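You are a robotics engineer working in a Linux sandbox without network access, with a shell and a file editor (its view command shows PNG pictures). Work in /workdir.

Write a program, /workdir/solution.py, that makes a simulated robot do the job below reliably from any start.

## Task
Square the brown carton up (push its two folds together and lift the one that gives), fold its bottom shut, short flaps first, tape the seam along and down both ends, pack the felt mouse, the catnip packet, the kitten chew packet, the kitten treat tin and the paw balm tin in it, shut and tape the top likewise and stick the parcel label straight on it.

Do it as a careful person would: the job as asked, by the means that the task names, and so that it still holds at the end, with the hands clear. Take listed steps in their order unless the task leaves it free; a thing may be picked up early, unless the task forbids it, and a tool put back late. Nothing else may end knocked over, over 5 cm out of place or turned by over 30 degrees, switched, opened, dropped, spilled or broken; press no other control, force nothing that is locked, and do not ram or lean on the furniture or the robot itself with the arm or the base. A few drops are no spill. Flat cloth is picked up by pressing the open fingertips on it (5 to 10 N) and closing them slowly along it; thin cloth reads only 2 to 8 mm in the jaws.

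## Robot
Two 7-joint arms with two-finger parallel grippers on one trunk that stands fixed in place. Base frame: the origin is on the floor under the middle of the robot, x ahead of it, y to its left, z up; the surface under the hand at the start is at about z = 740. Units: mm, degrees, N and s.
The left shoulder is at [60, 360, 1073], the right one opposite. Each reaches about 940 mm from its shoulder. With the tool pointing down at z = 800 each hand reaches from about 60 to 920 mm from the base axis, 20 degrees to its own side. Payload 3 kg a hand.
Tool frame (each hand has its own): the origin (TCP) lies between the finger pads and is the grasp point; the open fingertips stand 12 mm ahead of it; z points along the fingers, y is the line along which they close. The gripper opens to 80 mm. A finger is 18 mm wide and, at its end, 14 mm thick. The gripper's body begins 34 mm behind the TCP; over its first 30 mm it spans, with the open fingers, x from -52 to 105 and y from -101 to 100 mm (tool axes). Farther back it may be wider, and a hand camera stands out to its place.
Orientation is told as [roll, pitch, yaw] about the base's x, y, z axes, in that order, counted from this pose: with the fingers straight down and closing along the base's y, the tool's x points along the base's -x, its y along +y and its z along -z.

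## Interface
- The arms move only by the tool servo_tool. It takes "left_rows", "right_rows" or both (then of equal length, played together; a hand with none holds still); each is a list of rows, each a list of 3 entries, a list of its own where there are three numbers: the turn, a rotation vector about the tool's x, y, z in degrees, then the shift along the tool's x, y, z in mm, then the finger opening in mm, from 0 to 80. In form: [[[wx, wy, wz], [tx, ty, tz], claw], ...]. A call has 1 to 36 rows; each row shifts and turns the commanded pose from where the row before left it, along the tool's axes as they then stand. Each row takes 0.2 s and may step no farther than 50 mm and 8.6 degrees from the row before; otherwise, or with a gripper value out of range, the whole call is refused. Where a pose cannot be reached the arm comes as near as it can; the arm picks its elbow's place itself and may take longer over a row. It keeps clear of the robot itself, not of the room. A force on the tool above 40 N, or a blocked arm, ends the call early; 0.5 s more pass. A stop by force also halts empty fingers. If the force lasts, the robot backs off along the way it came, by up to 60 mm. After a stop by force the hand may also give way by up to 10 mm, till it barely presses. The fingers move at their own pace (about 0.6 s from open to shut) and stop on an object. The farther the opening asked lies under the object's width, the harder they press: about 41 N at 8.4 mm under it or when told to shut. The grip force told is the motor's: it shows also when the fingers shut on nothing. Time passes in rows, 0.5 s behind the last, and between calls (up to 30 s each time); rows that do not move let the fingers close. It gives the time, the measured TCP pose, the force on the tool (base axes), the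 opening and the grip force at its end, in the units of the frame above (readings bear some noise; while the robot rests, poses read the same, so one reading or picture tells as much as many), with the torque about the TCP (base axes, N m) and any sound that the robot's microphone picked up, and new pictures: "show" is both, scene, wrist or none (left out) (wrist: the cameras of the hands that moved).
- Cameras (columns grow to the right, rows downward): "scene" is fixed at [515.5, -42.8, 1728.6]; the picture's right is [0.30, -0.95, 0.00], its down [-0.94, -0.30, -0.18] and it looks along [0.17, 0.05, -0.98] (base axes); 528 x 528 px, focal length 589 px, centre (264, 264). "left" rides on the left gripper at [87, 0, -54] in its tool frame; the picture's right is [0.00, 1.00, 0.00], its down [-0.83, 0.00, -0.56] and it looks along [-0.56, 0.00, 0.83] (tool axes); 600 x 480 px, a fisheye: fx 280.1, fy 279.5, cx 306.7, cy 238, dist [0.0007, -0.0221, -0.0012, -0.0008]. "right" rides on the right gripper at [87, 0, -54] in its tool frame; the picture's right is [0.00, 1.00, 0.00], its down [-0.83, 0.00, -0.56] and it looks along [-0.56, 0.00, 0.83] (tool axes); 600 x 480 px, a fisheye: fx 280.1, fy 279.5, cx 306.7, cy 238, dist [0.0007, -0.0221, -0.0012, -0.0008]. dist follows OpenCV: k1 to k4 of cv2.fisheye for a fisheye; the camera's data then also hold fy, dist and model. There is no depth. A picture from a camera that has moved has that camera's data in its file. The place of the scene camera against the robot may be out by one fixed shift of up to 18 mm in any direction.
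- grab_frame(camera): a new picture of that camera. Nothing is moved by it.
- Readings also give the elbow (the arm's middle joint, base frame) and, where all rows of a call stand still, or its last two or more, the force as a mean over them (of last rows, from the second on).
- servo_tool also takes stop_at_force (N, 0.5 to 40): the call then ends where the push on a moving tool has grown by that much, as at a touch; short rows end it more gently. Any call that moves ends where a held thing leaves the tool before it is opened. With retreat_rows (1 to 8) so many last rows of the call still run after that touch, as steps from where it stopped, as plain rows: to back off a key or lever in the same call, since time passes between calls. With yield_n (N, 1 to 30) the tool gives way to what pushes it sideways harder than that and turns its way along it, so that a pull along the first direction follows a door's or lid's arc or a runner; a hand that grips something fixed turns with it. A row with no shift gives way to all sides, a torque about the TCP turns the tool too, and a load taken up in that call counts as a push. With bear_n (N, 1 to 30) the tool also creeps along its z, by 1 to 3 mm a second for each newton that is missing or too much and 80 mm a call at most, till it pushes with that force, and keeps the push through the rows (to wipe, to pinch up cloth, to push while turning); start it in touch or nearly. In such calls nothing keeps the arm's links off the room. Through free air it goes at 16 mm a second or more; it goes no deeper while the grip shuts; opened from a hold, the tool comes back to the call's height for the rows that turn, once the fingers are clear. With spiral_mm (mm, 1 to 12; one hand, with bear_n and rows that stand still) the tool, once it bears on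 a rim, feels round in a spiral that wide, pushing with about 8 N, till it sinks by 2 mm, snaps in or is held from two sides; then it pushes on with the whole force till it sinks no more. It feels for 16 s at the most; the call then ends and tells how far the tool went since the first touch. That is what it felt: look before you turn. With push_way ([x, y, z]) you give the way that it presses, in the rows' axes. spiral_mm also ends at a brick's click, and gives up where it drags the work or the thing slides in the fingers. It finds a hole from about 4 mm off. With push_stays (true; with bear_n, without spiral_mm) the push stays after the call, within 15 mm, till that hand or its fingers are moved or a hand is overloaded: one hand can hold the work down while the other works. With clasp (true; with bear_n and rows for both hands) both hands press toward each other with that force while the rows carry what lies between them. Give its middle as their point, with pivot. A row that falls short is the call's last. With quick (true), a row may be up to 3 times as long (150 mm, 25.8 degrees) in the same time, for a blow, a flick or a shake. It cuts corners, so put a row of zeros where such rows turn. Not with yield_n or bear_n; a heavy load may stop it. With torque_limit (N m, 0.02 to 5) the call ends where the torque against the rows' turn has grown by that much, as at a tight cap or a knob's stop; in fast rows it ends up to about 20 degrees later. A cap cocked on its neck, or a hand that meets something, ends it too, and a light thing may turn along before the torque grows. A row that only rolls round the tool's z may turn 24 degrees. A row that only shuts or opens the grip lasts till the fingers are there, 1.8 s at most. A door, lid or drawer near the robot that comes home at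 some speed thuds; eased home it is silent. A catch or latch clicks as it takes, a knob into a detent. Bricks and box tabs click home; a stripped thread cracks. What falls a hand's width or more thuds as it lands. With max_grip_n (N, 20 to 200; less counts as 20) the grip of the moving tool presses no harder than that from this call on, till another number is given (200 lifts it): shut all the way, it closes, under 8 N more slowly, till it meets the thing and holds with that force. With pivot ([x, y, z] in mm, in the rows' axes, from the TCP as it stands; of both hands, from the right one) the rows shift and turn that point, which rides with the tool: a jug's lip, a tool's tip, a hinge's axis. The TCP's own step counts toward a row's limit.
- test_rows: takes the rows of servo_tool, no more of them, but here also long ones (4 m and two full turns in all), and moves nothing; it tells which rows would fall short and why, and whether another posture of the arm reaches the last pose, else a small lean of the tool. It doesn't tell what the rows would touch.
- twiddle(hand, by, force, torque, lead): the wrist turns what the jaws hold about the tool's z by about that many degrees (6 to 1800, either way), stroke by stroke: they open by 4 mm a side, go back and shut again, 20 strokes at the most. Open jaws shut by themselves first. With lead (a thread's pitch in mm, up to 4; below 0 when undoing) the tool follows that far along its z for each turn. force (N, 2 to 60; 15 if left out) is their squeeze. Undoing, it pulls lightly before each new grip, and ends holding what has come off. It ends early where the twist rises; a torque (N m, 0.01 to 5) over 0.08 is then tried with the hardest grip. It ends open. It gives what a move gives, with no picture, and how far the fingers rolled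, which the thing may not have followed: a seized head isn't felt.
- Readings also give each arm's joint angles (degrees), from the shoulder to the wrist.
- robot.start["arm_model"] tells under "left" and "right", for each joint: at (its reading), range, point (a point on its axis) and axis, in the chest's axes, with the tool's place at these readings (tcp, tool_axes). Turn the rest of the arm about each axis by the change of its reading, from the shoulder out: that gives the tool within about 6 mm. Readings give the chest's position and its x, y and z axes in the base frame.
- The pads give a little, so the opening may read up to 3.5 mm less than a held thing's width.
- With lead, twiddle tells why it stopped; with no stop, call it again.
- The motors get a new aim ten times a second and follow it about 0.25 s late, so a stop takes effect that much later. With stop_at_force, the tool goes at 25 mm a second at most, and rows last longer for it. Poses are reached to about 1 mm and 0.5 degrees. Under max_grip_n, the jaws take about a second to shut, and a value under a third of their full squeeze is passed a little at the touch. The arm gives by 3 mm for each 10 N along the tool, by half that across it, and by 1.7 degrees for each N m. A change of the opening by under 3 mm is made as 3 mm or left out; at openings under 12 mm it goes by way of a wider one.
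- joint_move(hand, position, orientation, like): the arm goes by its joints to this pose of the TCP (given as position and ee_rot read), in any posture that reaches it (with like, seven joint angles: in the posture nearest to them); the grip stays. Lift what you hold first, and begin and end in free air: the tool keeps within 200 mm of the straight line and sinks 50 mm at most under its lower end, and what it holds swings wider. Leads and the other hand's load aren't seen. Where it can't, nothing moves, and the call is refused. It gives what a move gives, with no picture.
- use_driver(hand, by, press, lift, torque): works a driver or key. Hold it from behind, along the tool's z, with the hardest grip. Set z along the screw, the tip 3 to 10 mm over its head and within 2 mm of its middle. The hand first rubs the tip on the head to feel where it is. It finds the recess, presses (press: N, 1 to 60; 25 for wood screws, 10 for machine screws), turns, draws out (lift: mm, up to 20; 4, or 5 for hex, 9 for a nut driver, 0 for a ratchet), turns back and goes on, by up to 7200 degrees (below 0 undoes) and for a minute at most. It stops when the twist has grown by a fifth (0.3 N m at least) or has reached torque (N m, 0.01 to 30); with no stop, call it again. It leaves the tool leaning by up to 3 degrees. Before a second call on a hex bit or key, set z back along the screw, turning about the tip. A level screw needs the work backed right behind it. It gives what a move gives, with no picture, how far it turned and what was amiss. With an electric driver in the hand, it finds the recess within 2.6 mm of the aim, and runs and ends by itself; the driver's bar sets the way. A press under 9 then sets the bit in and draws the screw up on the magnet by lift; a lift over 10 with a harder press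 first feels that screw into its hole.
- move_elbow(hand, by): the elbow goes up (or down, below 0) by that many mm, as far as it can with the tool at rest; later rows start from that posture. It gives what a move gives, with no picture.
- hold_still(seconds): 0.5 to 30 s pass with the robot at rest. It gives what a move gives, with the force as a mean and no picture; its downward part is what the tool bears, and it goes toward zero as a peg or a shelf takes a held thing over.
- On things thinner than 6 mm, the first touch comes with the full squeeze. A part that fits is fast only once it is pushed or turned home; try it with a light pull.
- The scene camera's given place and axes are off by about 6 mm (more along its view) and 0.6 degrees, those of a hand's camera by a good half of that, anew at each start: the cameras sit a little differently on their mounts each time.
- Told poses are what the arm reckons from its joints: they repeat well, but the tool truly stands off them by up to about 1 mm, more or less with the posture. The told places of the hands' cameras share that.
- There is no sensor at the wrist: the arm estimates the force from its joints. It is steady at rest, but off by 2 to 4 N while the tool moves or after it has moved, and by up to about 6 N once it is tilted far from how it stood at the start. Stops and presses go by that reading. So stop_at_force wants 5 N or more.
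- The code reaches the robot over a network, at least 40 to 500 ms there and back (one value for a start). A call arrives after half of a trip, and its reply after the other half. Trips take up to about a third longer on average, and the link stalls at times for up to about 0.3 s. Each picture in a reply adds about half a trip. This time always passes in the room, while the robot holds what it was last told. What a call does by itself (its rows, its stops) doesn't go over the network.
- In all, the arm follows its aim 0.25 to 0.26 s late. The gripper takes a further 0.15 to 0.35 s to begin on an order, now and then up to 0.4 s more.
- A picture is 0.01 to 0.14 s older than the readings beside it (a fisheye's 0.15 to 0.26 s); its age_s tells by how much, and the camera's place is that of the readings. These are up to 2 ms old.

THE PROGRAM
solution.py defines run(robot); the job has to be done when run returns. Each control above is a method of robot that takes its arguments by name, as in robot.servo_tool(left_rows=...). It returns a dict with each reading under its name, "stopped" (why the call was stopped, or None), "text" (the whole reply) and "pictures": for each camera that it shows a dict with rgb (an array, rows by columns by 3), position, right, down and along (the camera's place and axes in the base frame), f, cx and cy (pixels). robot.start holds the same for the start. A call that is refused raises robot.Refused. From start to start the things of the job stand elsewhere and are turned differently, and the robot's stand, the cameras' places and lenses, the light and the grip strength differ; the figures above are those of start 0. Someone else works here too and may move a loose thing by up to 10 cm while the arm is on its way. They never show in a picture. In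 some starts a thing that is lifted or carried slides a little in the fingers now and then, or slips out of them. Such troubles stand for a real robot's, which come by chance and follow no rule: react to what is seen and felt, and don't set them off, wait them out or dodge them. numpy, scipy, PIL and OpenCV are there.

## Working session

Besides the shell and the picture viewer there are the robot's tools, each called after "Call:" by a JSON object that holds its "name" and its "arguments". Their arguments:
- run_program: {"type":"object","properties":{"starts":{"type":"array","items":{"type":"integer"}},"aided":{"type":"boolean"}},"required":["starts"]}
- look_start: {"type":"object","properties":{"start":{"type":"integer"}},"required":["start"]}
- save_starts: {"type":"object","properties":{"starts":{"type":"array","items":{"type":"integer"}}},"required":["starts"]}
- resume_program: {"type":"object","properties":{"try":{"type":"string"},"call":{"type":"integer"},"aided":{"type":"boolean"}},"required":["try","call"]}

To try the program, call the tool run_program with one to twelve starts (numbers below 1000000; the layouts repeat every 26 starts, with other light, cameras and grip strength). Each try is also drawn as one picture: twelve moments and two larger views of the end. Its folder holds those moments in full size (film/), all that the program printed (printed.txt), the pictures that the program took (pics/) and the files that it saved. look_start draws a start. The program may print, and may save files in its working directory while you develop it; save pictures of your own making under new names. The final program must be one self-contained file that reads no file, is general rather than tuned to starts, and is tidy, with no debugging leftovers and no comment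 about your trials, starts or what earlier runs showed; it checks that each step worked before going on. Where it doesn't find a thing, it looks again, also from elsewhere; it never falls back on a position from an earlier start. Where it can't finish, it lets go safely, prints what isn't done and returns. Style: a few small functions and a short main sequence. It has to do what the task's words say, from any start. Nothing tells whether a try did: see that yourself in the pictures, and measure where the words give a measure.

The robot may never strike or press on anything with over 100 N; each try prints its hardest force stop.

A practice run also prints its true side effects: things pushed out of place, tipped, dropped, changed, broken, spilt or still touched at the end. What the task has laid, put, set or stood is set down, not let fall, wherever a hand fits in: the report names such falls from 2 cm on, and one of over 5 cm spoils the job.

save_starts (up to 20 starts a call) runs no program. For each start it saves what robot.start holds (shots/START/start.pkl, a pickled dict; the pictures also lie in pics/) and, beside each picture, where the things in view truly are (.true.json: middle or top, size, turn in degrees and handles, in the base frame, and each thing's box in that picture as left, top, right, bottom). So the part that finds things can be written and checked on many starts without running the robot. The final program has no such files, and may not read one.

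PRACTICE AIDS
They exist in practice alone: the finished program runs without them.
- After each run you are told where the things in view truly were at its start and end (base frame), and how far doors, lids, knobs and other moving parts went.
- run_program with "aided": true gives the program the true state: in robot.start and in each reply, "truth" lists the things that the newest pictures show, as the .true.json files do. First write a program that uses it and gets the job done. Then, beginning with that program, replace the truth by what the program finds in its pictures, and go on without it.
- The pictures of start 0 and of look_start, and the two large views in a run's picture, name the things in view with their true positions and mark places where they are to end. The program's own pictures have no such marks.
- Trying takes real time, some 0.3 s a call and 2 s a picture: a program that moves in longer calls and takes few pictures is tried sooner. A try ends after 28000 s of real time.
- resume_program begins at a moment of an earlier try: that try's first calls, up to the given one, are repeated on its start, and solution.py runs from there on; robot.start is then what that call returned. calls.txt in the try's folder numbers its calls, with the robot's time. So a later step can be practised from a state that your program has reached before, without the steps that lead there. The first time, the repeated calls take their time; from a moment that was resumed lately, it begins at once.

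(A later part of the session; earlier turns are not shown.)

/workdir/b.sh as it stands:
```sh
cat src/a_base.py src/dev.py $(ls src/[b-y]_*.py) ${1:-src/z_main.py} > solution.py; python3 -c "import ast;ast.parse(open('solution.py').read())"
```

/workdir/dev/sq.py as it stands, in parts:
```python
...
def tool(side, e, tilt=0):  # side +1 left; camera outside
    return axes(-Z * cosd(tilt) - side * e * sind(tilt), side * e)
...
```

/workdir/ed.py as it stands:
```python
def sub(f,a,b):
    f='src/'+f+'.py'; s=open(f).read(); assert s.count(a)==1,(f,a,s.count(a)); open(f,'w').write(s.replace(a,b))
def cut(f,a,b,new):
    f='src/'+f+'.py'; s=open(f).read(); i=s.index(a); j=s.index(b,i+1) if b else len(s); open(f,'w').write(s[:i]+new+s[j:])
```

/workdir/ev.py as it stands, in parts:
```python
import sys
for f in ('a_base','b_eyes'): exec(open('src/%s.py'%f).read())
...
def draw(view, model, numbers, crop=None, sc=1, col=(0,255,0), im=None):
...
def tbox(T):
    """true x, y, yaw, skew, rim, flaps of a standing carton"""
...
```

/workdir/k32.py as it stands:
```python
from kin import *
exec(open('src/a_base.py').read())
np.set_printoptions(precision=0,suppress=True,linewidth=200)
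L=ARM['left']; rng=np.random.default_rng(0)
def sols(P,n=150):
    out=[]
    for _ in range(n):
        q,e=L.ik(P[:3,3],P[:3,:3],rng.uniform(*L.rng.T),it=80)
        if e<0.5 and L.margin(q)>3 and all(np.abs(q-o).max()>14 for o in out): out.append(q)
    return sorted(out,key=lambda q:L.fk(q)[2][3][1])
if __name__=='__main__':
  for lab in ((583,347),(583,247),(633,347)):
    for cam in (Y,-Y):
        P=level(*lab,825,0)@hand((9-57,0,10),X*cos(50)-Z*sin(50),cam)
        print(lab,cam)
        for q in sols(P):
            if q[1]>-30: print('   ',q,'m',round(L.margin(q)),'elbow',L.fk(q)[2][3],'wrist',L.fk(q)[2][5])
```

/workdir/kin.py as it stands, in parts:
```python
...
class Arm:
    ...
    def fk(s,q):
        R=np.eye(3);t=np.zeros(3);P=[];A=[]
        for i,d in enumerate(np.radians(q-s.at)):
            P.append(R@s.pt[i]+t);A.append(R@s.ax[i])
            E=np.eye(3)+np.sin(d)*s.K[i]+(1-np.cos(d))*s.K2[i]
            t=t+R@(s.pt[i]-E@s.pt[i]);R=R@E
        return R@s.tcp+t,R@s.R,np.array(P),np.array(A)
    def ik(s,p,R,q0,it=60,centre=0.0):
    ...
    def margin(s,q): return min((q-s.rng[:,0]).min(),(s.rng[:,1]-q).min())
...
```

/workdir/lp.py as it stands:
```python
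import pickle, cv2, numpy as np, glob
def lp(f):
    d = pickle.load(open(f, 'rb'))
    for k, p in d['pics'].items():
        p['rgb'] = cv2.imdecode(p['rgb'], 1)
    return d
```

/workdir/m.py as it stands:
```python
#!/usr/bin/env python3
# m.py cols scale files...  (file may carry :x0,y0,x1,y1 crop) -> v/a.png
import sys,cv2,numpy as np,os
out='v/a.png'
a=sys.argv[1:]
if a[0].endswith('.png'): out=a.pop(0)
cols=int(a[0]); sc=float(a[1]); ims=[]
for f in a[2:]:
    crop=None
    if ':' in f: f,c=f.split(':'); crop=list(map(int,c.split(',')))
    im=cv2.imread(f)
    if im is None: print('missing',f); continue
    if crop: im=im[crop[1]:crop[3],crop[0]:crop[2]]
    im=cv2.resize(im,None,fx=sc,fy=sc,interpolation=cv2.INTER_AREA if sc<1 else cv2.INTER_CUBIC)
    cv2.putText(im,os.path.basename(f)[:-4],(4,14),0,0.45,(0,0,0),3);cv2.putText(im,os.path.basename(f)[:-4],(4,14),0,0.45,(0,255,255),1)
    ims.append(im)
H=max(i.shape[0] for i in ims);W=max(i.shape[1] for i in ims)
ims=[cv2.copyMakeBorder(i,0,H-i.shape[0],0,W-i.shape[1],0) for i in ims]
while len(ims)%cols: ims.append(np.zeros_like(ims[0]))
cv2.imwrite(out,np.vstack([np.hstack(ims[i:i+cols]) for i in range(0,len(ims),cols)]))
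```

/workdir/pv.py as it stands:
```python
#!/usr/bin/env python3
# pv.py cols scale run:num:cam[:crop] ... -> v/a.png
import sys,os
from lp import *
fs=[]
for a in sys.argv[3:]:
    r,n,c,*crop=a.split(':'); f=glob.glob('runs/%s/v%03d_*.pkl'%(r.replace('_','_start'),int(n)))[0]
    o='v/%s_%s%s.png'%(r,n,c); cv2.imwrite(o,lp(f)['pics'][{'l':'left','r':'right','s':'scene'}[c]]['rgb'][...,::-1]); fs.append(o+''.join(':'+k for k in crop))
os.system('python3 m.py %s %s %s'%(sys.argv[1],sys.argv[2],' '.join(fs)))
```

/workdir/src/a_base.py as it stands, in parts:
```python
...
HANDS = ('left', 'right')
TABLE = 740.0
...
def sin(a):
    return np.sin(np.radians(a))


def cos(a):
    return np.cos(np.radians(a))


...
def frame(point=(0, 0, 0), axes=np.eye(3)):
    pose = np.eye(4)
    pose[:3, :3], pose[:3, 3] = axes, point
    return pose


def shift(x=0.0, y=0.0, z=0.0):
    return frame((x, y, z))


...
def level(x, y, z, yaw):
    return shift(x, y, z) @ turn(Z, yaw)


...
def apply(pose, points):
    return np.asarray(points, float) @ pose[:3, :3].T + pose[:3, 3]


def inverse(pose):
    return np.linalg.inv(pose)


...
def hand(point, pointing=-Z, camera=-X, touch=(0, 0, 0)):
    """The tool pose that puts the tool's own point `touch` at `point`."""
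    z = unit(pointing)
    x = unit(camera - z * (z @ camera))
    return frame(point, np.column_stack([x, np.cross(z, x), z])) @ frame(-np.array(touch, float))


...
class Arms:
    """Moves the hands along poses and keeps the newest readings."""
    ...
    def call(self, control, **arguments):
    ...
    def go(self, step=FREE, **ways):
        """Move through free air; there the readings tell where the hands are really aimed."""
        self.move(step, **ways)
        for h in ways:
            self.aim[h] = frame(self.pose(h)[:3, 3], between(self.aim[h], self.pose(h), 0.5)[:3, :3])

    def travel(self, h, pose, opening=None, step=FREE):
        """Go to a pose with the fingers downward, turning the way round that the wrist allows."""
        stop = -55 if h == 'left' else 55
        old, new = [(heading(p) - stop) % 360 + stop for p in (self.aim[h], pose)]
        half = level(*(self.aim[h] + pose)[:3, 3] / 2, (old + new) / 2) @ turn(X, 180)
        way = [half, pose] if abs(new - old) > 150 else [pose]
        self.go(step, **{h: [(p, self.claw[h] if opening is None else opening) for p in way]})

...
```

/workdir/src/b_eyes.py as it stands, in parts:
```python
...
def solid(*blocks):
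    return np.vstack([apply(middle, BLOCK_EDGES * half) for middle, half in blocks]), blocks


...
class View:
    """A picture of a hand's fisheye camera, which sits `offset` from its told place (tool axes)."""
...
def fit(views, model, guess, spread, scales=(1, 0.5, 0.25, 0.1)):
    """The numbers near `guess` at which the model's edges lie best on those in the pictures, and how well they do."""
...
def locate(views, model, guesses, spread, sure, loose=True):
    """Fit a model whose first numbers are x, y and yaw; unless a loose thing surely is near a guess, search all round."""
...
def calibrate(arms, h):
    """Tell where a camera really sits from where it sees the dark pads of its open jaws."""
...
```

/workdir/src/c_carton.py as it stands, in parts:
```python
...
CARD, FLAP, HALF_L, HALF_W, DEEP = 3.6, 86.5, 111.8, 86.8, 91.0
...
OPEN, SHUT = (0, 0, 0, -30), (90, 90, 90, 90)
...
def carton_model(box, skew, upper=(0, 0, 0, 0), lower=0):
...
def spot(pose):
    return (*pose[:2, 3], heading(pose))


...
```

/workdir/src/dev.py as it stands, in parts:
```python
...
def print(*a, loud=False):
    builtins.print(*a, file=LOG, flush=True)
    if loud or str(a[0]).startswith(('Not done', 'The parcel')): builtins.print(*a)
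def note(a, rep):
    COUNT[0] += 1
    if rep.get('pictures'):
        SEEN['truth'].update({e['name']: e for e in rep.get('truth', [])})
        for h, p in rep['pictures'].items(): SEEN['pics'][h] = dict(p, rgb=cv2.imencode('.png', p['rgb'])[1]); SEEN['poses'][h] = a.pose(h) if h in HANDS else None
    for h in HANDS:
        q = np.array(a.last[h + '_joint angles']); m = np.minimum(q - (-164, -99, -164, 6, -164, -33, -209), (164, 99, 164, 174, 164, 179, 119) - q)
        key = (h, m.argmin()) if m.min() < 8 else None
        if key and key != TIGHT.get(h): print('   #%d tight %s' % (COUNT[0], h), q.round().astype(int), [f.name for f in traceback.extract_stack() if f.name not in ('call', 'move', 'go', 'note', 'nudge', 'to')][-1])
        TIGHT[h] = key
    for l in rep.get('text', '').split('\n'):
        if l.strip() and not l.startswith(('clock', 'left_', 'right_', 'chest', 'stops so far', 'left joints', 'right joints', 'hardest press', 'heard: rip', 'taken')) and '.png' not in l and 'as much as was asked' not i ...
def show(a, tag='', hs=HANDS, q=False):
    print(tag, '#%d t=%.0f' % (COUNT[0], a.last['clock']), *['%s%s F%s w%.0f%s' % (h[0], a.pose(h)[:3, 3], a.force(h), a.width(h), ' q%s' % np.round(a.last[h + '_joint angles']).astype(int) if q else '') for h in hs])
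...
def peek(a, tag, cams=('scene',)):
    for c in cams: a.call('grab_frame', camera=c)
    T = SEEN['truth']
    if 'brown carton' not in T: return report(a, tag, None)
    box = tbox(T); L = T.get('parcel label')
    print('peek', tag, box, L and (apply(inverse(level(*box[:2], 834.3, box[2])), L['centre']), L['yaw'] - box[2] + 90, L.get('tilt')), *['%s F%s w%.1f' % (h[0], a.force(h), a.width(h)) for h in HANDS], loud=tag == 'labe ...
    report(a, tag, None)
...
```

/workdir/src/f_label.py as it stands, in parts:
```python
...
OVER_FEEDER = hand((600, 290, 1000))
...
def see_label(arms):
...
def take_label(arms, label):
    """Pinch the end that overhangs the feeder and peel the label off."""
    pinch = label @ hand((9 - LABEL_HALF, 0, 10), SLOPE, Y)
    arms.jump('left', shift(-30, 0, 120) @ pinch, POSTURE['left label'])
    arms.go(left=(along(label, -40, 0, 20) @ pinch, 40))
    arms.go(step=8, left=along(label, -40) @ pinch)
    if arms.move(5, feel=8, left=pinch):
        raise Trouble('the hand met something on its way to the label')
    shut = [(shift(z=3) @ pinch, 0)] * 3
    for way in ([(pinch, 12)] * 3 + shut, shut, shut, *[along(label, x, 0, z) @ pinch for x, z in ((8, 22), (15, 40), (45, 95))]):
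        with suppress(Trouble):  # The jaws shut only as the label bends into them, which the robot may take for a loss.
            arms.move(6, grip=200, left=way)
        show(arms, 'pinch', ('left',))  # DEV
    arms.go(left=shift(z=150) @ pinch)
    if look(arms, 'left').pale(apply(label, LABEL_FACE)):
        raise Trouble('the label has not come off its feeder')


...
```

```bash
cd /workdir && cat > k33.py <<'E'
from k32 import *
_,_,P,A=L.fk(np.array([4.4,-8,3.6,136,0.6,51.7,7.6])); sg=np.sign(A[5][1])
for lab in ((583,347),(583,297),(583,247),(633,347),(633,247)):
  print(lab)
  for dx,dz in ((-30,120),(-40,0),(0,0)):
    T=level(lab[0]+dx,lab[1],825+dz,0)@hand((9-57,0,10),X*cos(50)-Z*sin(50),Y)
    for seed in ([-40,20,40,142,-150,21,50],[-62,27,55,142,-150,21,39],[-78,41,66,145,-142,29,19],[-83,50,69,146,-140,35,9],[-88,60,71,147,-139,42,0],[-98,76,72,155,-142,53,-14]):
        q,e=L.ik(T[:3,3],T[:3,:3],seed); _,_,P,A=L.fk(q); b=P[5]+sg*82*A[5]
        print('  ',dx,dz,q,'m',round(L.margin(q)),'elbow',P[3],'bulge',b,'clear',round(np.hypot(max(0,lab[1]+220-b[1]),b[2]-880)))
    if lab!=(583,347): break
E
python3 k33.py
```

```text
(583, 347)
   -30 120 [   6.   -5.   -8.  142. -164.   -3.   72.] m 0 elbow [ 116.  366. 1395.] bulge [ 455.  296. 1184.] clear 407
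   -30 120 [   6.   -5.   -8.  142. -164.   -3.   72.] m 0 elbow [ 116.  366. 1395.] bulge [ 455.  296. 1184.] clear 407
   -30 120 [-121.   17.  111.  151. -123.    8.   16.] m 23 elbow [  92.  456. 1384.] bulge [ 451.  409. 1180.] clear 339
   -30 120 [-113.   31.  102.  154. -116.   20.   -0.] m 20 elbow [  74.  530. 1352.] bulge [ 435.  435. 1166.] clear 315
   -30 120 [-110.   47.   98.  157. -114.   33.  -10.] m 17 elbow [  60.  599. 1295.] bulge [ 422.  448. 1155.] clear 300
   -30 120 [-108.   72.   95.  159. -117.   54.  -22.] m 15 elbow [  48.  669. 1178.] bulge [ 405.  459. 1142.] clear 283
   -40 0 [ -49.   15.   45.  147. -164.   18.   63.] m 0 elbow [ 196.  428. 1362.] bulge [ 450.  313. 1068.] clear 316
   -40 0 [ -69.   23.   61.  148. -155.   22.   46.] m 9 elbow [ 186.  485. 1347.] bulge [ 454.  349. 1071.] clear 290
   -40 0 [ -84.   39.   70.  151. -146.   30.   23.] m 18 elbow [ 160.  570. 1302.] bulge [ 446.  396. 1064.] clear 251
   -40 0 [ -89.   48.   72.  153. -143.   36.   12.] m 21 elbow [ 142.  610. 1266.] bulge [ 438.  416. 1057.] clear 233
   -40 0 [ -94.   58.   73.  154. -142.   42.    2.] m 20 elbow [ 120.  645. 1220.] bulge [ 427.  432. 1048.] clear 216
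   -40 0 [-100.   76.   72.  157. -142.   53.  -13.] m 17 elbow [  80.  681. 1128.] bulge [ 408.  451. 1032.] clear 191
   0 0 [ -46.   21.   41.  140. -158.   17.   55.] m 6 elbow [ 217.  443. 1347.] bulge [ 493.  329. 1070.] clear 304
   0 0 [ -62.   27.   55.  142. -150.   21.   39.] m 14 elbow [ 207.  495. 1332.] bulge [ 493.  363. 1070.] clear 279
   0 0 [ -78.   41.   66.  145. -142.   29.   19.] m 22 elbow [ 184.  571. 1289.] bulge [ 483.  404. 1062.] clear 244
   0 0 [ -83.   50.   69.  146. -140.   35.    9.] m 24 elbow [ 168.  609. 1255.] bulge [ 475.  421. 1055.] clear 228
   0 0 [ -88.   60.   72.  148. -139.   42.   -0.] m 25 elbow [ 148.  643. 1209.] bulge [ 464.  435. 1046.] clear 212
   0 0 [ -95.   78.   73.  150. -140.   53.  -15.] m 21 elbow [ 113.  679. 1118.] bulge [ 446.  453. 1030.] clear 189
(583, 297)
   -30 120 [ -40.   -7.   44.  142. -152.   -3.   68.] m 12 elbow [ 114.  331. 1394.] bulge [ 458.  254. 1186.] clear 403
   -30 120 [ -51.   -8.   57.  141. -164.   -4.   83.] m 0 elbow [ 115.  318. 1392.] bulge [ 447.  227. 1176.] clear 415
   -30 120 [-114.   19.  112.  152. -115.   14.   14.] m 22 elbow [  99.  459. 1382.] bulge [ 449.  363. 1178.] clear 336
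   -30 120 [-105.   34.  103.  155. -113.   28.    3.] m 19 elbow [  95.  539. 1344.] bulge [ 438.  381. 1169.] clear 320
   -30 120 [-101.   50.   99.  157. -114.   41.   -5.] m 17 elbow [  94.  604. 1287.] bulge [ 429.  392. 1161.] clear 308
   -30 120 [ -98.   74.   96.  159. -118.   61.  -15.] m 15 elbow [  97.  671. 1167.] bulge [ 415.  403. 1150.] clear 293
(583, 247)
   -30 120 [ -42.   -8.   49.  145. -126.   -0.   45.] m 29 elbow [ 109.  320. 1394.] bulge [ 464.  252. 1191.] clear 378
   -30 120 [ -60.  -11.   70.  141. -142.   -4.   65.] m 22 elbow [ 110.  292. 1389.] bulge [ 459.  209. 1187.] clear 401
   -30 120 [-104.   20.  111.  152. -110.   21.   14.] m 22 elbow [ 115.  458. 1380.] bulge [ 450.  312. 1179.] clear 337
   -30 120 [ -95.   37.  103.  154. -110.   35.    6.] m 20 elbow [ 125.  540. 1338.] bulge [ 442.  325. 1172.] clear 325
   -30 120 [ -91.   52.   99.  156. -113.   48.    0.] m 18 elbow [ 136.  602. 1279.] bulge [ 435.  335. 1167.] clear 316
   -30 120 [ -88.   76.   97.  158. -119.   69.   -9.] m 16 elbow [ 152.  662. 1157.] bulge [ 423.  347. 1157.] clear 301
(633, 347)
   -30 120 [ -47.    3.   42.  135. -146.   -3.   51.] m 18 elbow [ 155.  381. 1385.] bulge [ 514.  339. 1191.] clear 385
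   -30 120 [ -70.    5.   63.  137. -138.   -2.   40.] m 26 elbow [ 151.  394. 1385.] bulge [ 513.  363. 1190.] clear 371
   -30 120 [ -95.   16.   86.  143. -118.    7.   11.] m 31 elbow [ 134.  459. 1375.] bulge [ 497.  418. 1176.] clear 332
   -30 120 [ -98.   32.   90.  146. -113.   21.   -3.] m 28 elbow [ 117.  538. 1341.] bulge [ 481.  440. 1163.] clear 310
   -30 120 [ -99.   49.   91.  148. -113.   35.  -12.] m 26 elbow [ 105.  606. 1283.] bulge [ 469.  450. 1153.] clear 297
   -30 120 [ -99.   73.   92.  151. -117.   55.  -23.] m 23 elbow [  96.  670. 1169.] bulge [ 454.  460. 1140.] clear 282
(633, 247)
   -30 120 [ -34.    1.   40.  141. -112.    4.   25.] m 33 elbow [ 149.  357. 1387.] bulge [ 507.  292. 1185.] clear 352
   -30 120 [ -56.    2.   61.  141. -111.    5.   24.] m 33 elbow [ 149.  363. 1387.] bulge [ 507.  294. 1185.] clear 350
   -30 120 [ -83.   20.   90.  144. -108.   20.   11.] m 30 elbow [ 154.  456. 1371.] bulge [ 496.  318. 1176.] clear 331
   -30 120 [ -84.   37.   92.  146. -110.   35.    3.] m 28 elbow [ 163.  537. 1327.] bulge [ 489.  330. 1169.] clear 320
   -30 120 [ -83.   53.   93.  147. -113.   48.   -3.] m 27 elbow [ 172.  597. 1268.] bulge [ 482.  339. 1164.] clear 311
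   -30 120 [ -82.   77.   94.  149. -120.   68.  -12.] m 22 elbow [ 184.  652. 1151.] bulge [ 470.  350. 1154.] clear 298
```

View /workdir/runs/093_start59/film.png

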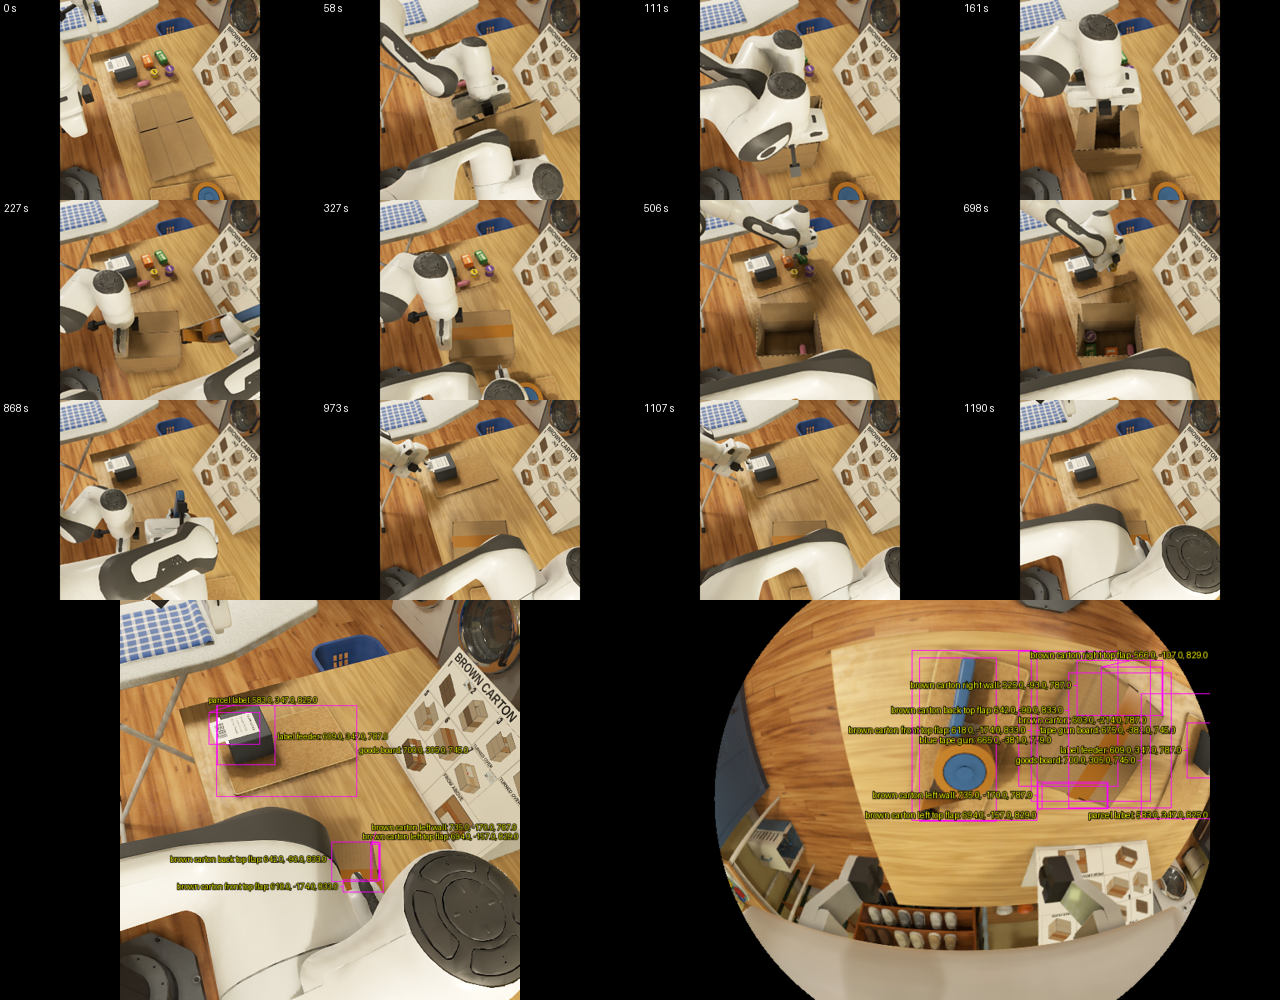

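```bash
cd /workdir && python3 pv.py 3 0.75 093_59:52:l 093_59:53:l 093_59:53:r
```

```text
(no output)
```

View /workdir/v/a.png

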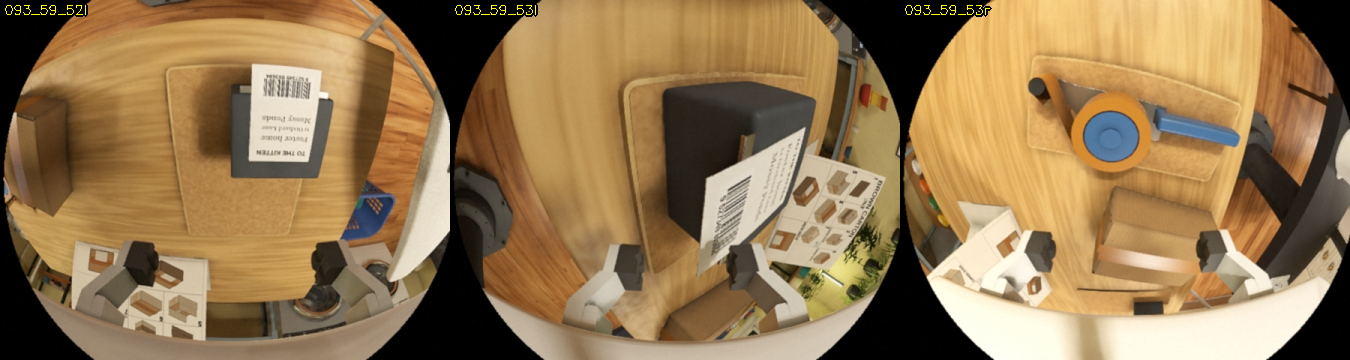

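```bash
cd /workdir && cat > e1.py <<'E'
from ed import *
sub('f_label',"""POSTURE['left label'])
""","""POSTURE['left label'])
    if arms.last['left_elbow'][2] < 1310:  # A low elbow would stand out beside the table.
        arms.call('move_elbow', hand='left', by=1340 - arms.last['left_elbow'][2])
    show(arms, 'elbow %s' % arms.last['left_elbow'], ('left',), q=True)  # DEV
""")
sub('f_label',"""        show(arms, 'pinch', ('left',))  # DEV
""","""    show(arms, 'peeled %s' % arms.last['left_elbow'], ('left',), q=True)  # DEV
""")
E
python3 e1.py; cp t_y.py t_y_094.py; cat > t_y.py <<'E'
def run(robot):
    arms = Arms(robot)
    arms.go(**{h: (frame((*arms.aim[h][:2, 3], 1060), arms.aim[h][:3, :3]), 80) for h in HANDS})
    arms.go(left=hand((560, 380, 1330), -Z-0.5*X, -X), right=hand((560, -380, 1330), -Z-0.5*X, -X))
    arms.travel('left', hand((560, 380, 1330), -Z-0.5*X, X)); arms.travel('right', hand((560, -380, 1330), -Z-0.5*X, X))
    peek(arms, 'room', HANDS)
    arms.travel('right', hand((680, -400, 1000), -Z, -Y), 80)
    arms.travel('left', hand((520, -90, 1000)), 80)
    arms.travel('left', OVER_FEEDER, 80)
    arms.camera_offset['left'] = calibrate(arms, 'left')[0]
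    take_label(arms, see_label(arms))
E
sh b.sh t_y.py
```

```text
(no output)
```

Call:
{"name": "run_program", "arguments": {"starts": [59,53], "aided": true}}

```text
start 59: the program ran to its end; ended at 57 s after 24 calls; force stops 0; side effects: gift label is still touched; picture: runs/095_start59/film.png
truly, at the start (base frame, mm): felt mouse middle [661.0, 223.0, 762.0], turned 0.0 degrees; brown carton inside top [666.0, 23.0, 828.0], turned -95.0 degrees; catnip packet middle [836.0, 363.0, 766.0], turned -88.0 degrees; kitten chew packet middle [752.0, 365.0, 767.0], turned -93.0 degrees; kitten treat tin middle [836.0, 243.0, 771.0], turned -90.0 degrees; paw balm tin middle [756.0, 265.0, 764.0], turned -90.0 degrees; parcel label middle [583.0, 347.0, 825.0], turned -90.0 degrees; label feeder middle [609.0, 347.0, 787.0], turned -90.0 degrees; goods board middle [700.0, 305.0, 745.0], turned -90.0 degrees; brown carton back bottom flap middle [604.0, -142.0, 752.0], turned to 0.0 degrees (shut 90.0, open 0.0); brown carton right bottom flap middle [605.0, -168.0, 745.0], turned to -0.0 degrees (shut 90.0, open 0.0); brown carton front bottom flap middle [617.0, 27.0, 742.0], turned to 0.0 degrees (shut 90.0, open 0.0); brown carton left bottom flap middle [623.0, 52.0, 749.0], turned to 0.0 degrees (shut 90.0, open 0.0); brown carton back wall middle [692.0, -150.0, 752.0], turned to 178.0 degrees (shut 90.0, open 0.0)
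truly, at the end (base frame, mm): felt mouse middle [661.0, 223.0, 762.0], turned 0.0 degrees; brown carton inside top [666.0, 23.0, 828.0], turned -95.0 degrees; catnip packet middle [836.0, 363.0, 766.0], turned -88.0 degrees; kitten chew packet middle [752.0, 365.0, 767.0], turned -93.0 degrees; kitten treat tin middle [836.0, 243.0, 771.0], turned -90.0 degrees; paw balm tin middle [756.0, 265.0, 764.0], turned -90.0 degrees; parcel label middle [561.0, 346.0, 941.0], turned -90.0 degrees; label feeder middle [609.0, 347.0, 787.0], turned -90.0 degrees; blue tape gun middle [671.0, -382.0, 779.0], turned -12.0 degrees; tape gun board middle [676.0, -382.0, 745.0], turned -104.0 degrees; goods board middle [700.0, 305.0, 745.0], turned -90.0 degrees; brown carton right wall middle [690.0, -175.0, 745.0], turned to 2.0 degrees (shut 90.0, open 0.0); brown carton right top flap middle [775.0, -182.0, 745.0], turned to -0.0 degrees (shut 90.0, open 0.0); brown carton back wall middle [692.0, -150.0, 752.0], turned to 178.0 degrees (shut 90.0, open 0.0); brown carton right bottom flap middle [605.0, -168.0, 745.0], turned to -0.0 degrees (shut 90.0, open 0.0); brown carton back top flap middle [781.0, -157.0, 752.0], turned to 0.0 degrees (shut 90.0, open 0.0)
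truly, parts that move: brown carton back bottom flap turns from 90 (shut) to 0 (open) degrees: 0 at the start, 0 to 0 on the way, 0 at the end; brown carton right bottom flap turns from 90 (shut) to 0 (open) degrees: -0 at the start, -0 to -0 on the way, -0 at the end; brown carton front bottom flap turns from 90 (shut) to 0 (open) degrees: 0 at the start, 0 to 0 on the way, 0 at the end; brown carton left bottom flap turns from 90 (shut) to 0 (open) degrees: 0 at the start, 0 to 0 on the way, 0 at the end; brown carton back wall turns from 90 (shut) to 0 (open) degrees: 178 at the start, 178 to 178 on the way, 178 at the end; brown carton left wall turns from 90 (shut) to 0 (open) degrees: 2 at the start, 2 to 2 on the way, 2 at the end; brown carton right wall turns from 90 (shut) to 0 (open) degrees: 2 at the start, 2 to 2 on the way, 2 at the end; brown carton right top flap turns from 90 (shut) to 0 (open) degrees: -0 at the start, -0 to -0 on the way, -0 at the end

start 53: the program ran to its end; ended at 57 s after 24 calls; force stops 0; side effects: gift label is still touched; picture: runs/095_start53/film.png
truly, at the start (base frame, mm): brown carton middle [667.0, 25.0, 742.0], turned -110.0 degrees; felt mouse middle [661.0, 223.0, 762.0], turned 0.0 degrees; brown carton inside top [630.0, 39.0, 828.0], turned -110.0 degrees; catnip packet middle [836.0, 363.0, 766.0], turned -88.0 degrees; kitten chew packet middle [752.0, 365.0, 767.0], turned -93.0 degrees; kitten treat tin middle [836.0, 243.0, 771.0], turned -90.0 degrees; paw balm tin middle [756.0, 265.0, 764.0], turned -90.0 degrees; parcel label middle [583.0, 347.0, 825.0], turned -90.0 degrees; label feeder middle [609.0, 347.0, 787.0], turned -90.0 degrees; goods board middle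 [700.0, 305.0, 745.0], turned -90.0 degrees; brown carton back top flap middle [691.0, -165.0, 752.0], turned to 0.0 degrees (shut 90.0, open 0.0); brown carton back wall middle [608.0, -134.0, 752.0], turned to 178.0 degrees (shut 90.0, open 0.0); brown carton back bottom flap middle [525.0, -103.0, 752.0], turned to 0.0 degrees (shut 90.0, open 0.0); brown carton front top flap middle [750.0, -5.0, 742.0], turned to 0.0 degrees (shut 90.0, open 0.0); brown carton right bottom flap middle [520.0, -128.0, 745.0], turned to -0.0 degrees (shut 90.0, open 0.0); brown carton left top flap middle [755.0, 20.0, 749.0], turned to 0.0 degrees (shut 90.0, open 0.0)
truly, at the end (base frame, mm): brown carton middle [667.0, 25.0, 742.0], turned -110.0 degrees; felt mouse middle [661.0, 223.0, 762.0], turned 0.0 degrees; brown carton inside top [630.0, 39.0, 828.0], turned -110.0 degrees; catnip packet middle [836.0, 363.0, 766.0], turned -88.0 degrees; kitten chew packet middle [752.0, 365.0, 767.0], turned -93.0 degrees; kitten treat tin middle [836.0, 243.0, 771.0], turned -90.0 degrees; paw balm tin middle [756.0, 265.0, 764.0], turned -90.0 degrees; parcel label middle [562.0, 348.0, 940.0], turned -90.0 degrees; label feeder middle [609.0, 347.0, 787.0], turned -90.0 degrees; blue tape gun middle [687.0, -361.0, 779.0], turned 4.0 degrees; tape gun board middle [692.0, -360.0, 745.0], turned -88.0 degrees; goods board middle [700.0, 305.0, 745.0], turned -90.0 degrees; brown carton right top flap middle [679.0, -187.0, 745.0], turned to -0.0 degrees (shut 90.0, open 0.0); brown carton back top flap middle [691.0, -165.0, 752.0], turned to 0.0 degrees (shut 90.0, open 0.0); brown carton right wall middle [599.0, -158.0, 745.0], turned to 2.0 degrees (shut 90.0, open 0.0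); brown carton left bottom flap middle [596.0, 78.0, 749.0], turned to 0.0 degrees (shut 90.0, open 0.0)
truly, parts that move: brown carton back top flap turns from 90 (shut) to 0 (open) degrees: 0 at the start, 0 to 0 on the way, 0 at the end; brown carton back wall turns from 90 (shut) to 0 (open) degrees: 178 at the start, 178 to 178 on the way, 178 at the end; brown carton back bottom flap turns from 90 (shut) to 0 (open) degrees: 0 at the start, 0 to 0 on the way, 0 at the end; brown carton front top flap turns from 90 (shut) to 0 (open) degrees: 0 at the start, 0 to 0 on the way, 0 at the end; brown carton right bottom flap turns from 90 (shut) to 0 (open) degrees: -0 at the start, -0 to -0 on the way, -0 at the end; brown carton left top flap turns from 90 (shut) to 0 (open) degrees: 0 at the start, 0 to 0 on the way, 0 at the end; brown carton right top flap turns from 90 (shut) to 0 (open) degrees: -0 at the start, -0 to -0 on the way, -0 at the end; brown carton front bottom flap turns from 90 (shut) to 0 (open) degrees: 0 at the start, 0 to 0 on the way, 0 at the end
```

```bash
cd /workdir && cat runs/095_start5[39]/log.txt | cut -c1-200; python3 pv.py 2 1 095_59:1:l 095_59:1:r
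```

```text
peek room [585.4  54.7  70.    0. ] (array([273.9, 102.3,  -9.3]), np.float64(-70.0), 0) l F[-0.1 -2.2 -3.1] w80.2 r F[-1.2  0.1  2.4] w80.2
SEE 1 #6 t=16 room None q0.00 err  
SEE 2 #11 t=30 label [581.8 346.7  -0.1] q0.44 err [-1.2 -0.3] 
elbow [70.1, 543.8, 1342.9] #13 t=37 l[503.6 346.8 955. ] F[-1.  -1.9 -0.5] w80 q[-113   34  102  155 -115   22   -2]
peeled [150.0, 552.0, 1321.0] #22 t=55 l[577.1 346.7 930.2] F[-0.3 -0.6 -1.9] w0 q[ -87   36   80  142 -117   24   -1]
peek room [619.5  27.6  85.    0. ] (array([315. ,  64.2,  -9.3]), np.float64(-85.0), 0) l F[-3.1  1.  -1.5] w80.0 r F[-0.7 -0.2 -1.7] w80.0
SEE 1 #6 t=17 room None q0.00 err  
SEE 2 #11 t=30 label [582.  346.9  -0.3] q0.43 err [-1.  -0.1] 
elbow [70.0, 545.0, 1342.0] #13 t=38 l[504.1 346.8 955. ] F[ 1.1 -0.2  2.2] w80 q[-113   35  101  155 -115   22   -3]
peeled [150.0, 553.0, 1320.9] #22 t=55 l[578.1 347.5 930.6] F[ 2.1 -1.6 -1.1] w0 q[ -87   36   80  142 -118   24   -1]
```

View /workdir/v/a.png

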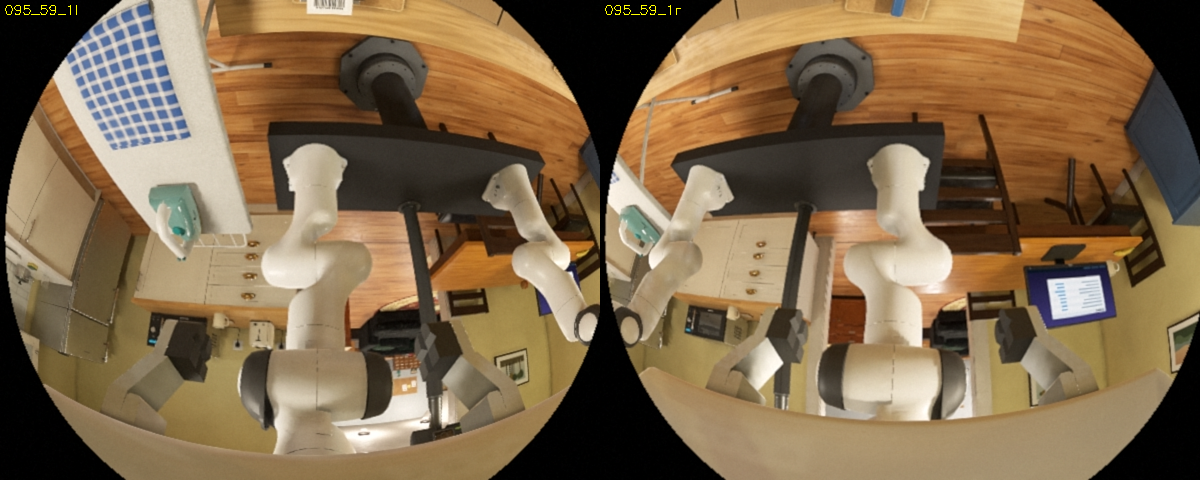

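```bash
cd /workdir && cat > e1.py <<'E'
from ed import *
sub('dev',"""    for l in rep.get('text', '')""","""    e = a.last['left_elbow']
    if e[1] > 610 and e[2] < 1260: print('   #%d low elbow' % COUNT[0], e)
    for l in rep.get('text', '')""")
E
python3 e1.py; cat > h1.py <<'E'
from ev import *
exec(open('src/c_carton.py').read())
QUALITY=[0]
def views(d): return [View(d['pics'][h],d['poses'][h],d['offset'][h]) for h in HANDS if h in d['pics']]
if __name__=='__main__':
    d=lp(glob.glob('runs/093_start61/v059_*')[0]); V=views(d); t,rim=tbox(d['truth'])
    def model(x,y,yaw,skew,*flaps): return carton_model(level(x,y,832.5,yaw),skew,flaps,90)
    print(t,d['found'],fit(V,model,(*t,*SHUT),(3,3,1,1,1,1,1,1)))
    ims=[cv2.resize(V[0].lens['rgb'],None,fx=1.5,fy=1.5)[0:600,150:750]]+[draw(V[0],model,n,(100,0,500,400),1.5) for n in (d['found'],(*t,*SHUT))]
    cv2.imwrite('v/a.png',np.hstack(ims)[...,::-1])
E
python3 h1.py
```

```text
[ 627.9 -134.2  -20.    -2.7] [ 618.3 -154.2  -19.8   -2.9   90.    90.3   89.4   90. ] (array([ 627.7, -132.7,  -19.9,   -2. ,   90. ,   90. ,   90. ,   90. ]), np.float64(0.11306903082272982))
```

View /workdir/v/a.png

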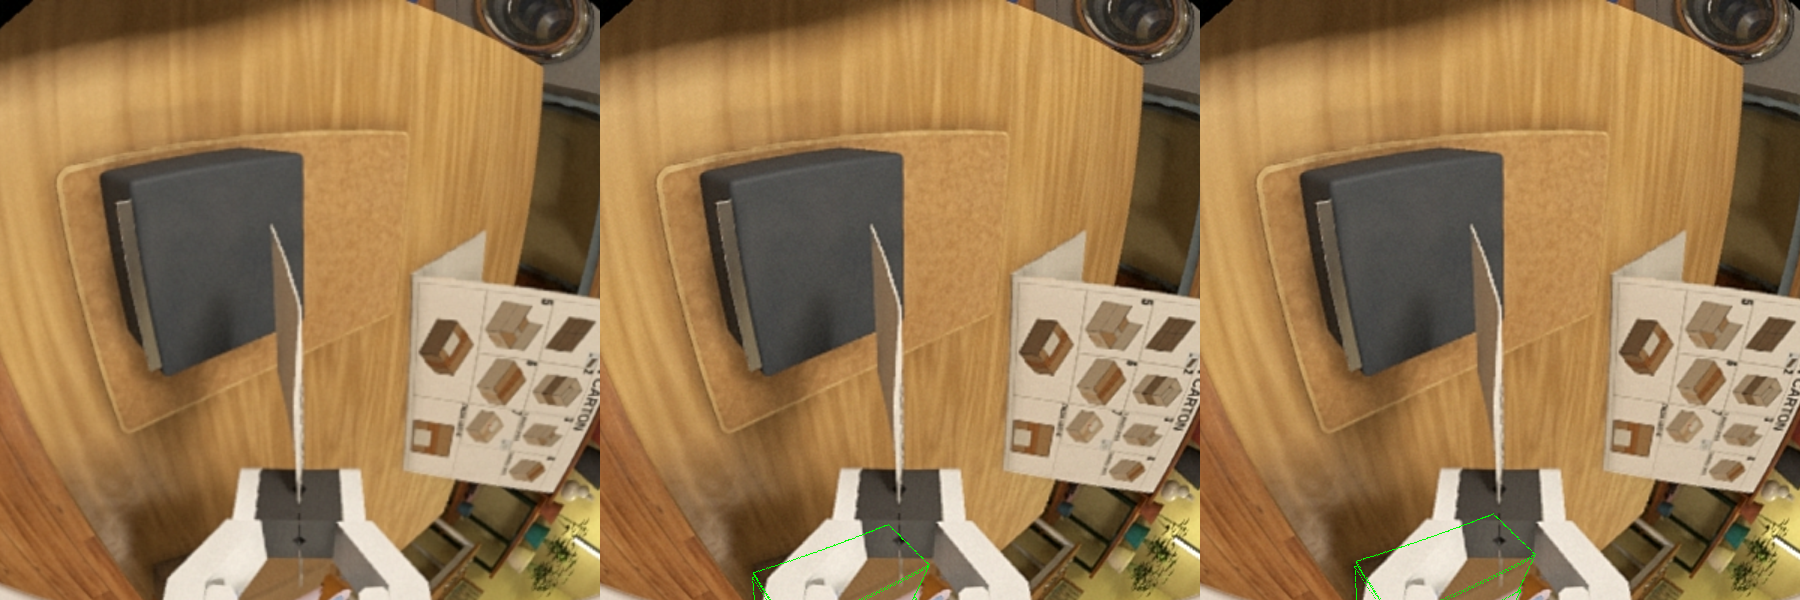

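```bash
cd /workdir && sed -i 's/V=views(d); t,rim/V=views(d)[1:]; t,rim/; s/fx=1.5,fy=1.5)\[0:600,150:750\]/fx=1,fy=1)[0:400,100:500]/; s/400),1.5)/400),1)/' h1.py && python3 h1.py
```

```text
[ 627.9 -134.2  -20.    -2.7] [ 618.3 -154.2  -19.8   -2.9   90.    90.3   89.4   90. ] (array([ 627.7, -132.9,  -19.8,   -1.8,   90. ,   90. ,   89.7,   90. ]), np.float64(0.14819098295024452))
```

View /workdir/v/a.png

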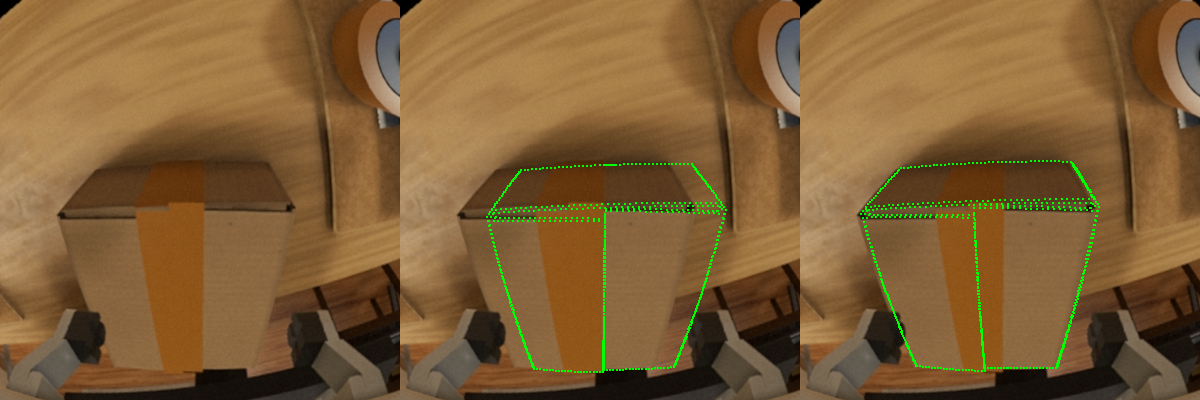

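```bash
cd /workdir && cat > h2.py <<'E'
from h1 import *
import re
def parcel_model(rim, x, y, yaw, skew):
    middle = level(x, y, (rim + TABLE) / 2, yaw) @ frame(axes=np.column_stack([X, Y + X * sin(skew), Z]))
    half = np.array([HALF_L, HALF_W, (rim - TABLE) / 2]) + CARD / 2
    return solid((middle, half), (middle, half * (1, 0, 1) + 24 * Y))
rng=np.random.default_rng(1); R=[]
for f in sorted(glob.glob('runs/08[4-9]_start*/log.txt')+glob.glob('runs/093_start*/log.txt')):
    lines=open(f).read().split('\n'); taped=False
    for l in lines:
        if l.startswith('gun over'): taped=True
        if l.startswith('STEP') and 'upright' in l: taped=False
        m=re.match(r'SEE (\d+) #\d+ t=\d+ carton \[',l)
        if m and taped:
            d=lp(glob.glob(f[:-7]+'v%03d_*'%int(m[1]))[0])
            if 'brown carton' not in d['truth']: continue
            t,rim=tbox(d['truth']); rim=916.5 if rim>870 else 832.5
            V=[v for v in views(d) if np.linalg.norm(v.tool[:2,3]-t[:2])<330]
            g=np.r_[t[:3]+rng.normal(size=3)*(6,6,2),-2]
            M=partial(parcel_model,rim)
            n=locate(V,M,[g],(8,8,3,2),0.01); q=QUALITY[0]
            alt=max(fit(V,M,(*spot(level(*t[:2],0,t[2])@shift(*o)),-2),(4,4,2,2))[1] for o in ((0,48),(0,-48),(0,64),(0,-64),(30,0),(-30,0)))
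            e=apply(inverse(level(*t[:2],0,t[2])),(*n[:2],0))[:2]; e0=apply(inverse(level(*t[:2],0,t[2])),(*d['found'][:2],0))[:2]
            R.append([len(V),rim,*e,*(n-t)[2:],q*100,alt*100,*e0,(d['found'][2]-t[2])])
R=np.array(R)
for k in ((2,916.5),(2,832.5),(1,832.5)):
    r=R[(R[:,0]==k[0])&(R[:,1]==k[1])][:,2:]; print(k,len(r)); print(r.mean(0),r.std(0),r.min(0),r.max(0),(r[:,4]/r[:,5]).min(),sep='\n')
E
time python3 h2.py
```

```text
Traceback (most recent call last):
  File "/workdir/h2.py", line 21, in <module>
    n=locate(V,M,[g],(8,8,3,2),0.01); q=QUALITY[0]
  File "<string>", line 158, in locate
NameError: name 'QUALITY' is not defined

real	0m1.228s
user	0m1.358s
sys	0m0.082s
```

```bash
cd /workdir && sed -i 's/^import sys$/import sys\nQUALITY=[0]; FITS=[]/' ev.py && sed -i '/^QUALITY=/d' h1.py && time python3 h2.py
```

```text
(2, 916.5) 24
[ 0.6 -0.4 -0.4 -1.8 21.8 12.5  0.3  0.4  0.1]
[1.  1.2 0.6 1.  2.  1.6 0.9 1.6 0.5]
[-1.5 -3.4 -2.6 -3.2 15.6  7.4 -2.1 -3.1 -1.1]
[ 2.9  1.2  0.4  0.2 23.8 14.9  2.6  3.   1.1]
1.598790611472825
(2, 832.5) 10
[ 0.5  0.2 -0.1  1.  24.7 13.8  0.2  0.  -0. ]
[0.8 0.4 0.4 2.  0.8 0.8 0.7 0.6 0.5]
[-0.8 -0.6 -0.9 -2.3 22.6 11.9 -1.1 -0.9 -1. ]
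[ 1.6  0.7  0.6  3.3 25.4 14.9  1.5  0.7  1. ]
1.7107830048018262
(1, 832.5) 18
[ 0.4  0.4  0.  -0.5 24.9 16.8  0.  -1.2  0.2]
[1.7 0.6 0.4 1.5 2.4 1.9 0.9 5.2 0.5]
[ -4.3  -0.3  -0.6  -2.6  20.5  13.7  -2.2 -22.2  -0.9]
[ 2.4  1.8  0.6  2.6 29.1 20.8  1.2  1.8  1.1]
1.2165155431228785
real	0m35.293s
user	0m58.611s
sys	0m0.206s
```

```bash
cd /workdir && sed -i 's/Y + X \* sin(skew)/Y/' h2.py && time python3 h2.py
```

```text
(2, 916.5) 24
[ 0.5 -0.4 -0.6 -4.2 21.1 12.3  0.3  0.4  0.1]
[1.3 1.6 0.9 0.3 2.2 1.6 0.9 1.6 0.5]
[-2.5 -3.6 -2.8 -4.9 14.9  7.1 -2.1 -3.1 -1.1]
[ 3.2  2.4  0.5 -3.5 23.9 14.2  2.6  3.   1.1]
1.4138868856105136
(2, 832.5) 10
[ 0.7  0.2 -0.1  0.1 24.5 13.7  0.2  0.  -0. ]
[0.6 0.4 0.4 0.4 0.8 0.7 0.7 0.6 0.5]
[-0.2 -0.5 -0.9 -0.4 22.6 11.8 -1.1 -0.9 -1. ]
[ 1.5  0.5  0.5  0.7 25.3 14.6  1.5  0.7  1. ]
1.7223407288043489
(1, 832.5) 18
[-1.8  0.5 -0.   0.1 23.1 16.4  0.  -1.2  0.2]
[1.7 0.8 0.4 0.3 3.2 1.8 0.9 5.2 0.5]
[ -4.8  -1.1  -0.9  -0.6  18.4  13.   -2.2 -22.2  -0.9]
[ 1.4  2.2  0.6  0.6 27.5 20.   1.2  1.8  1.1]
1.1178517888843793
real	0m31.035s
user	0m56.576s
sys	0m0.103s
```

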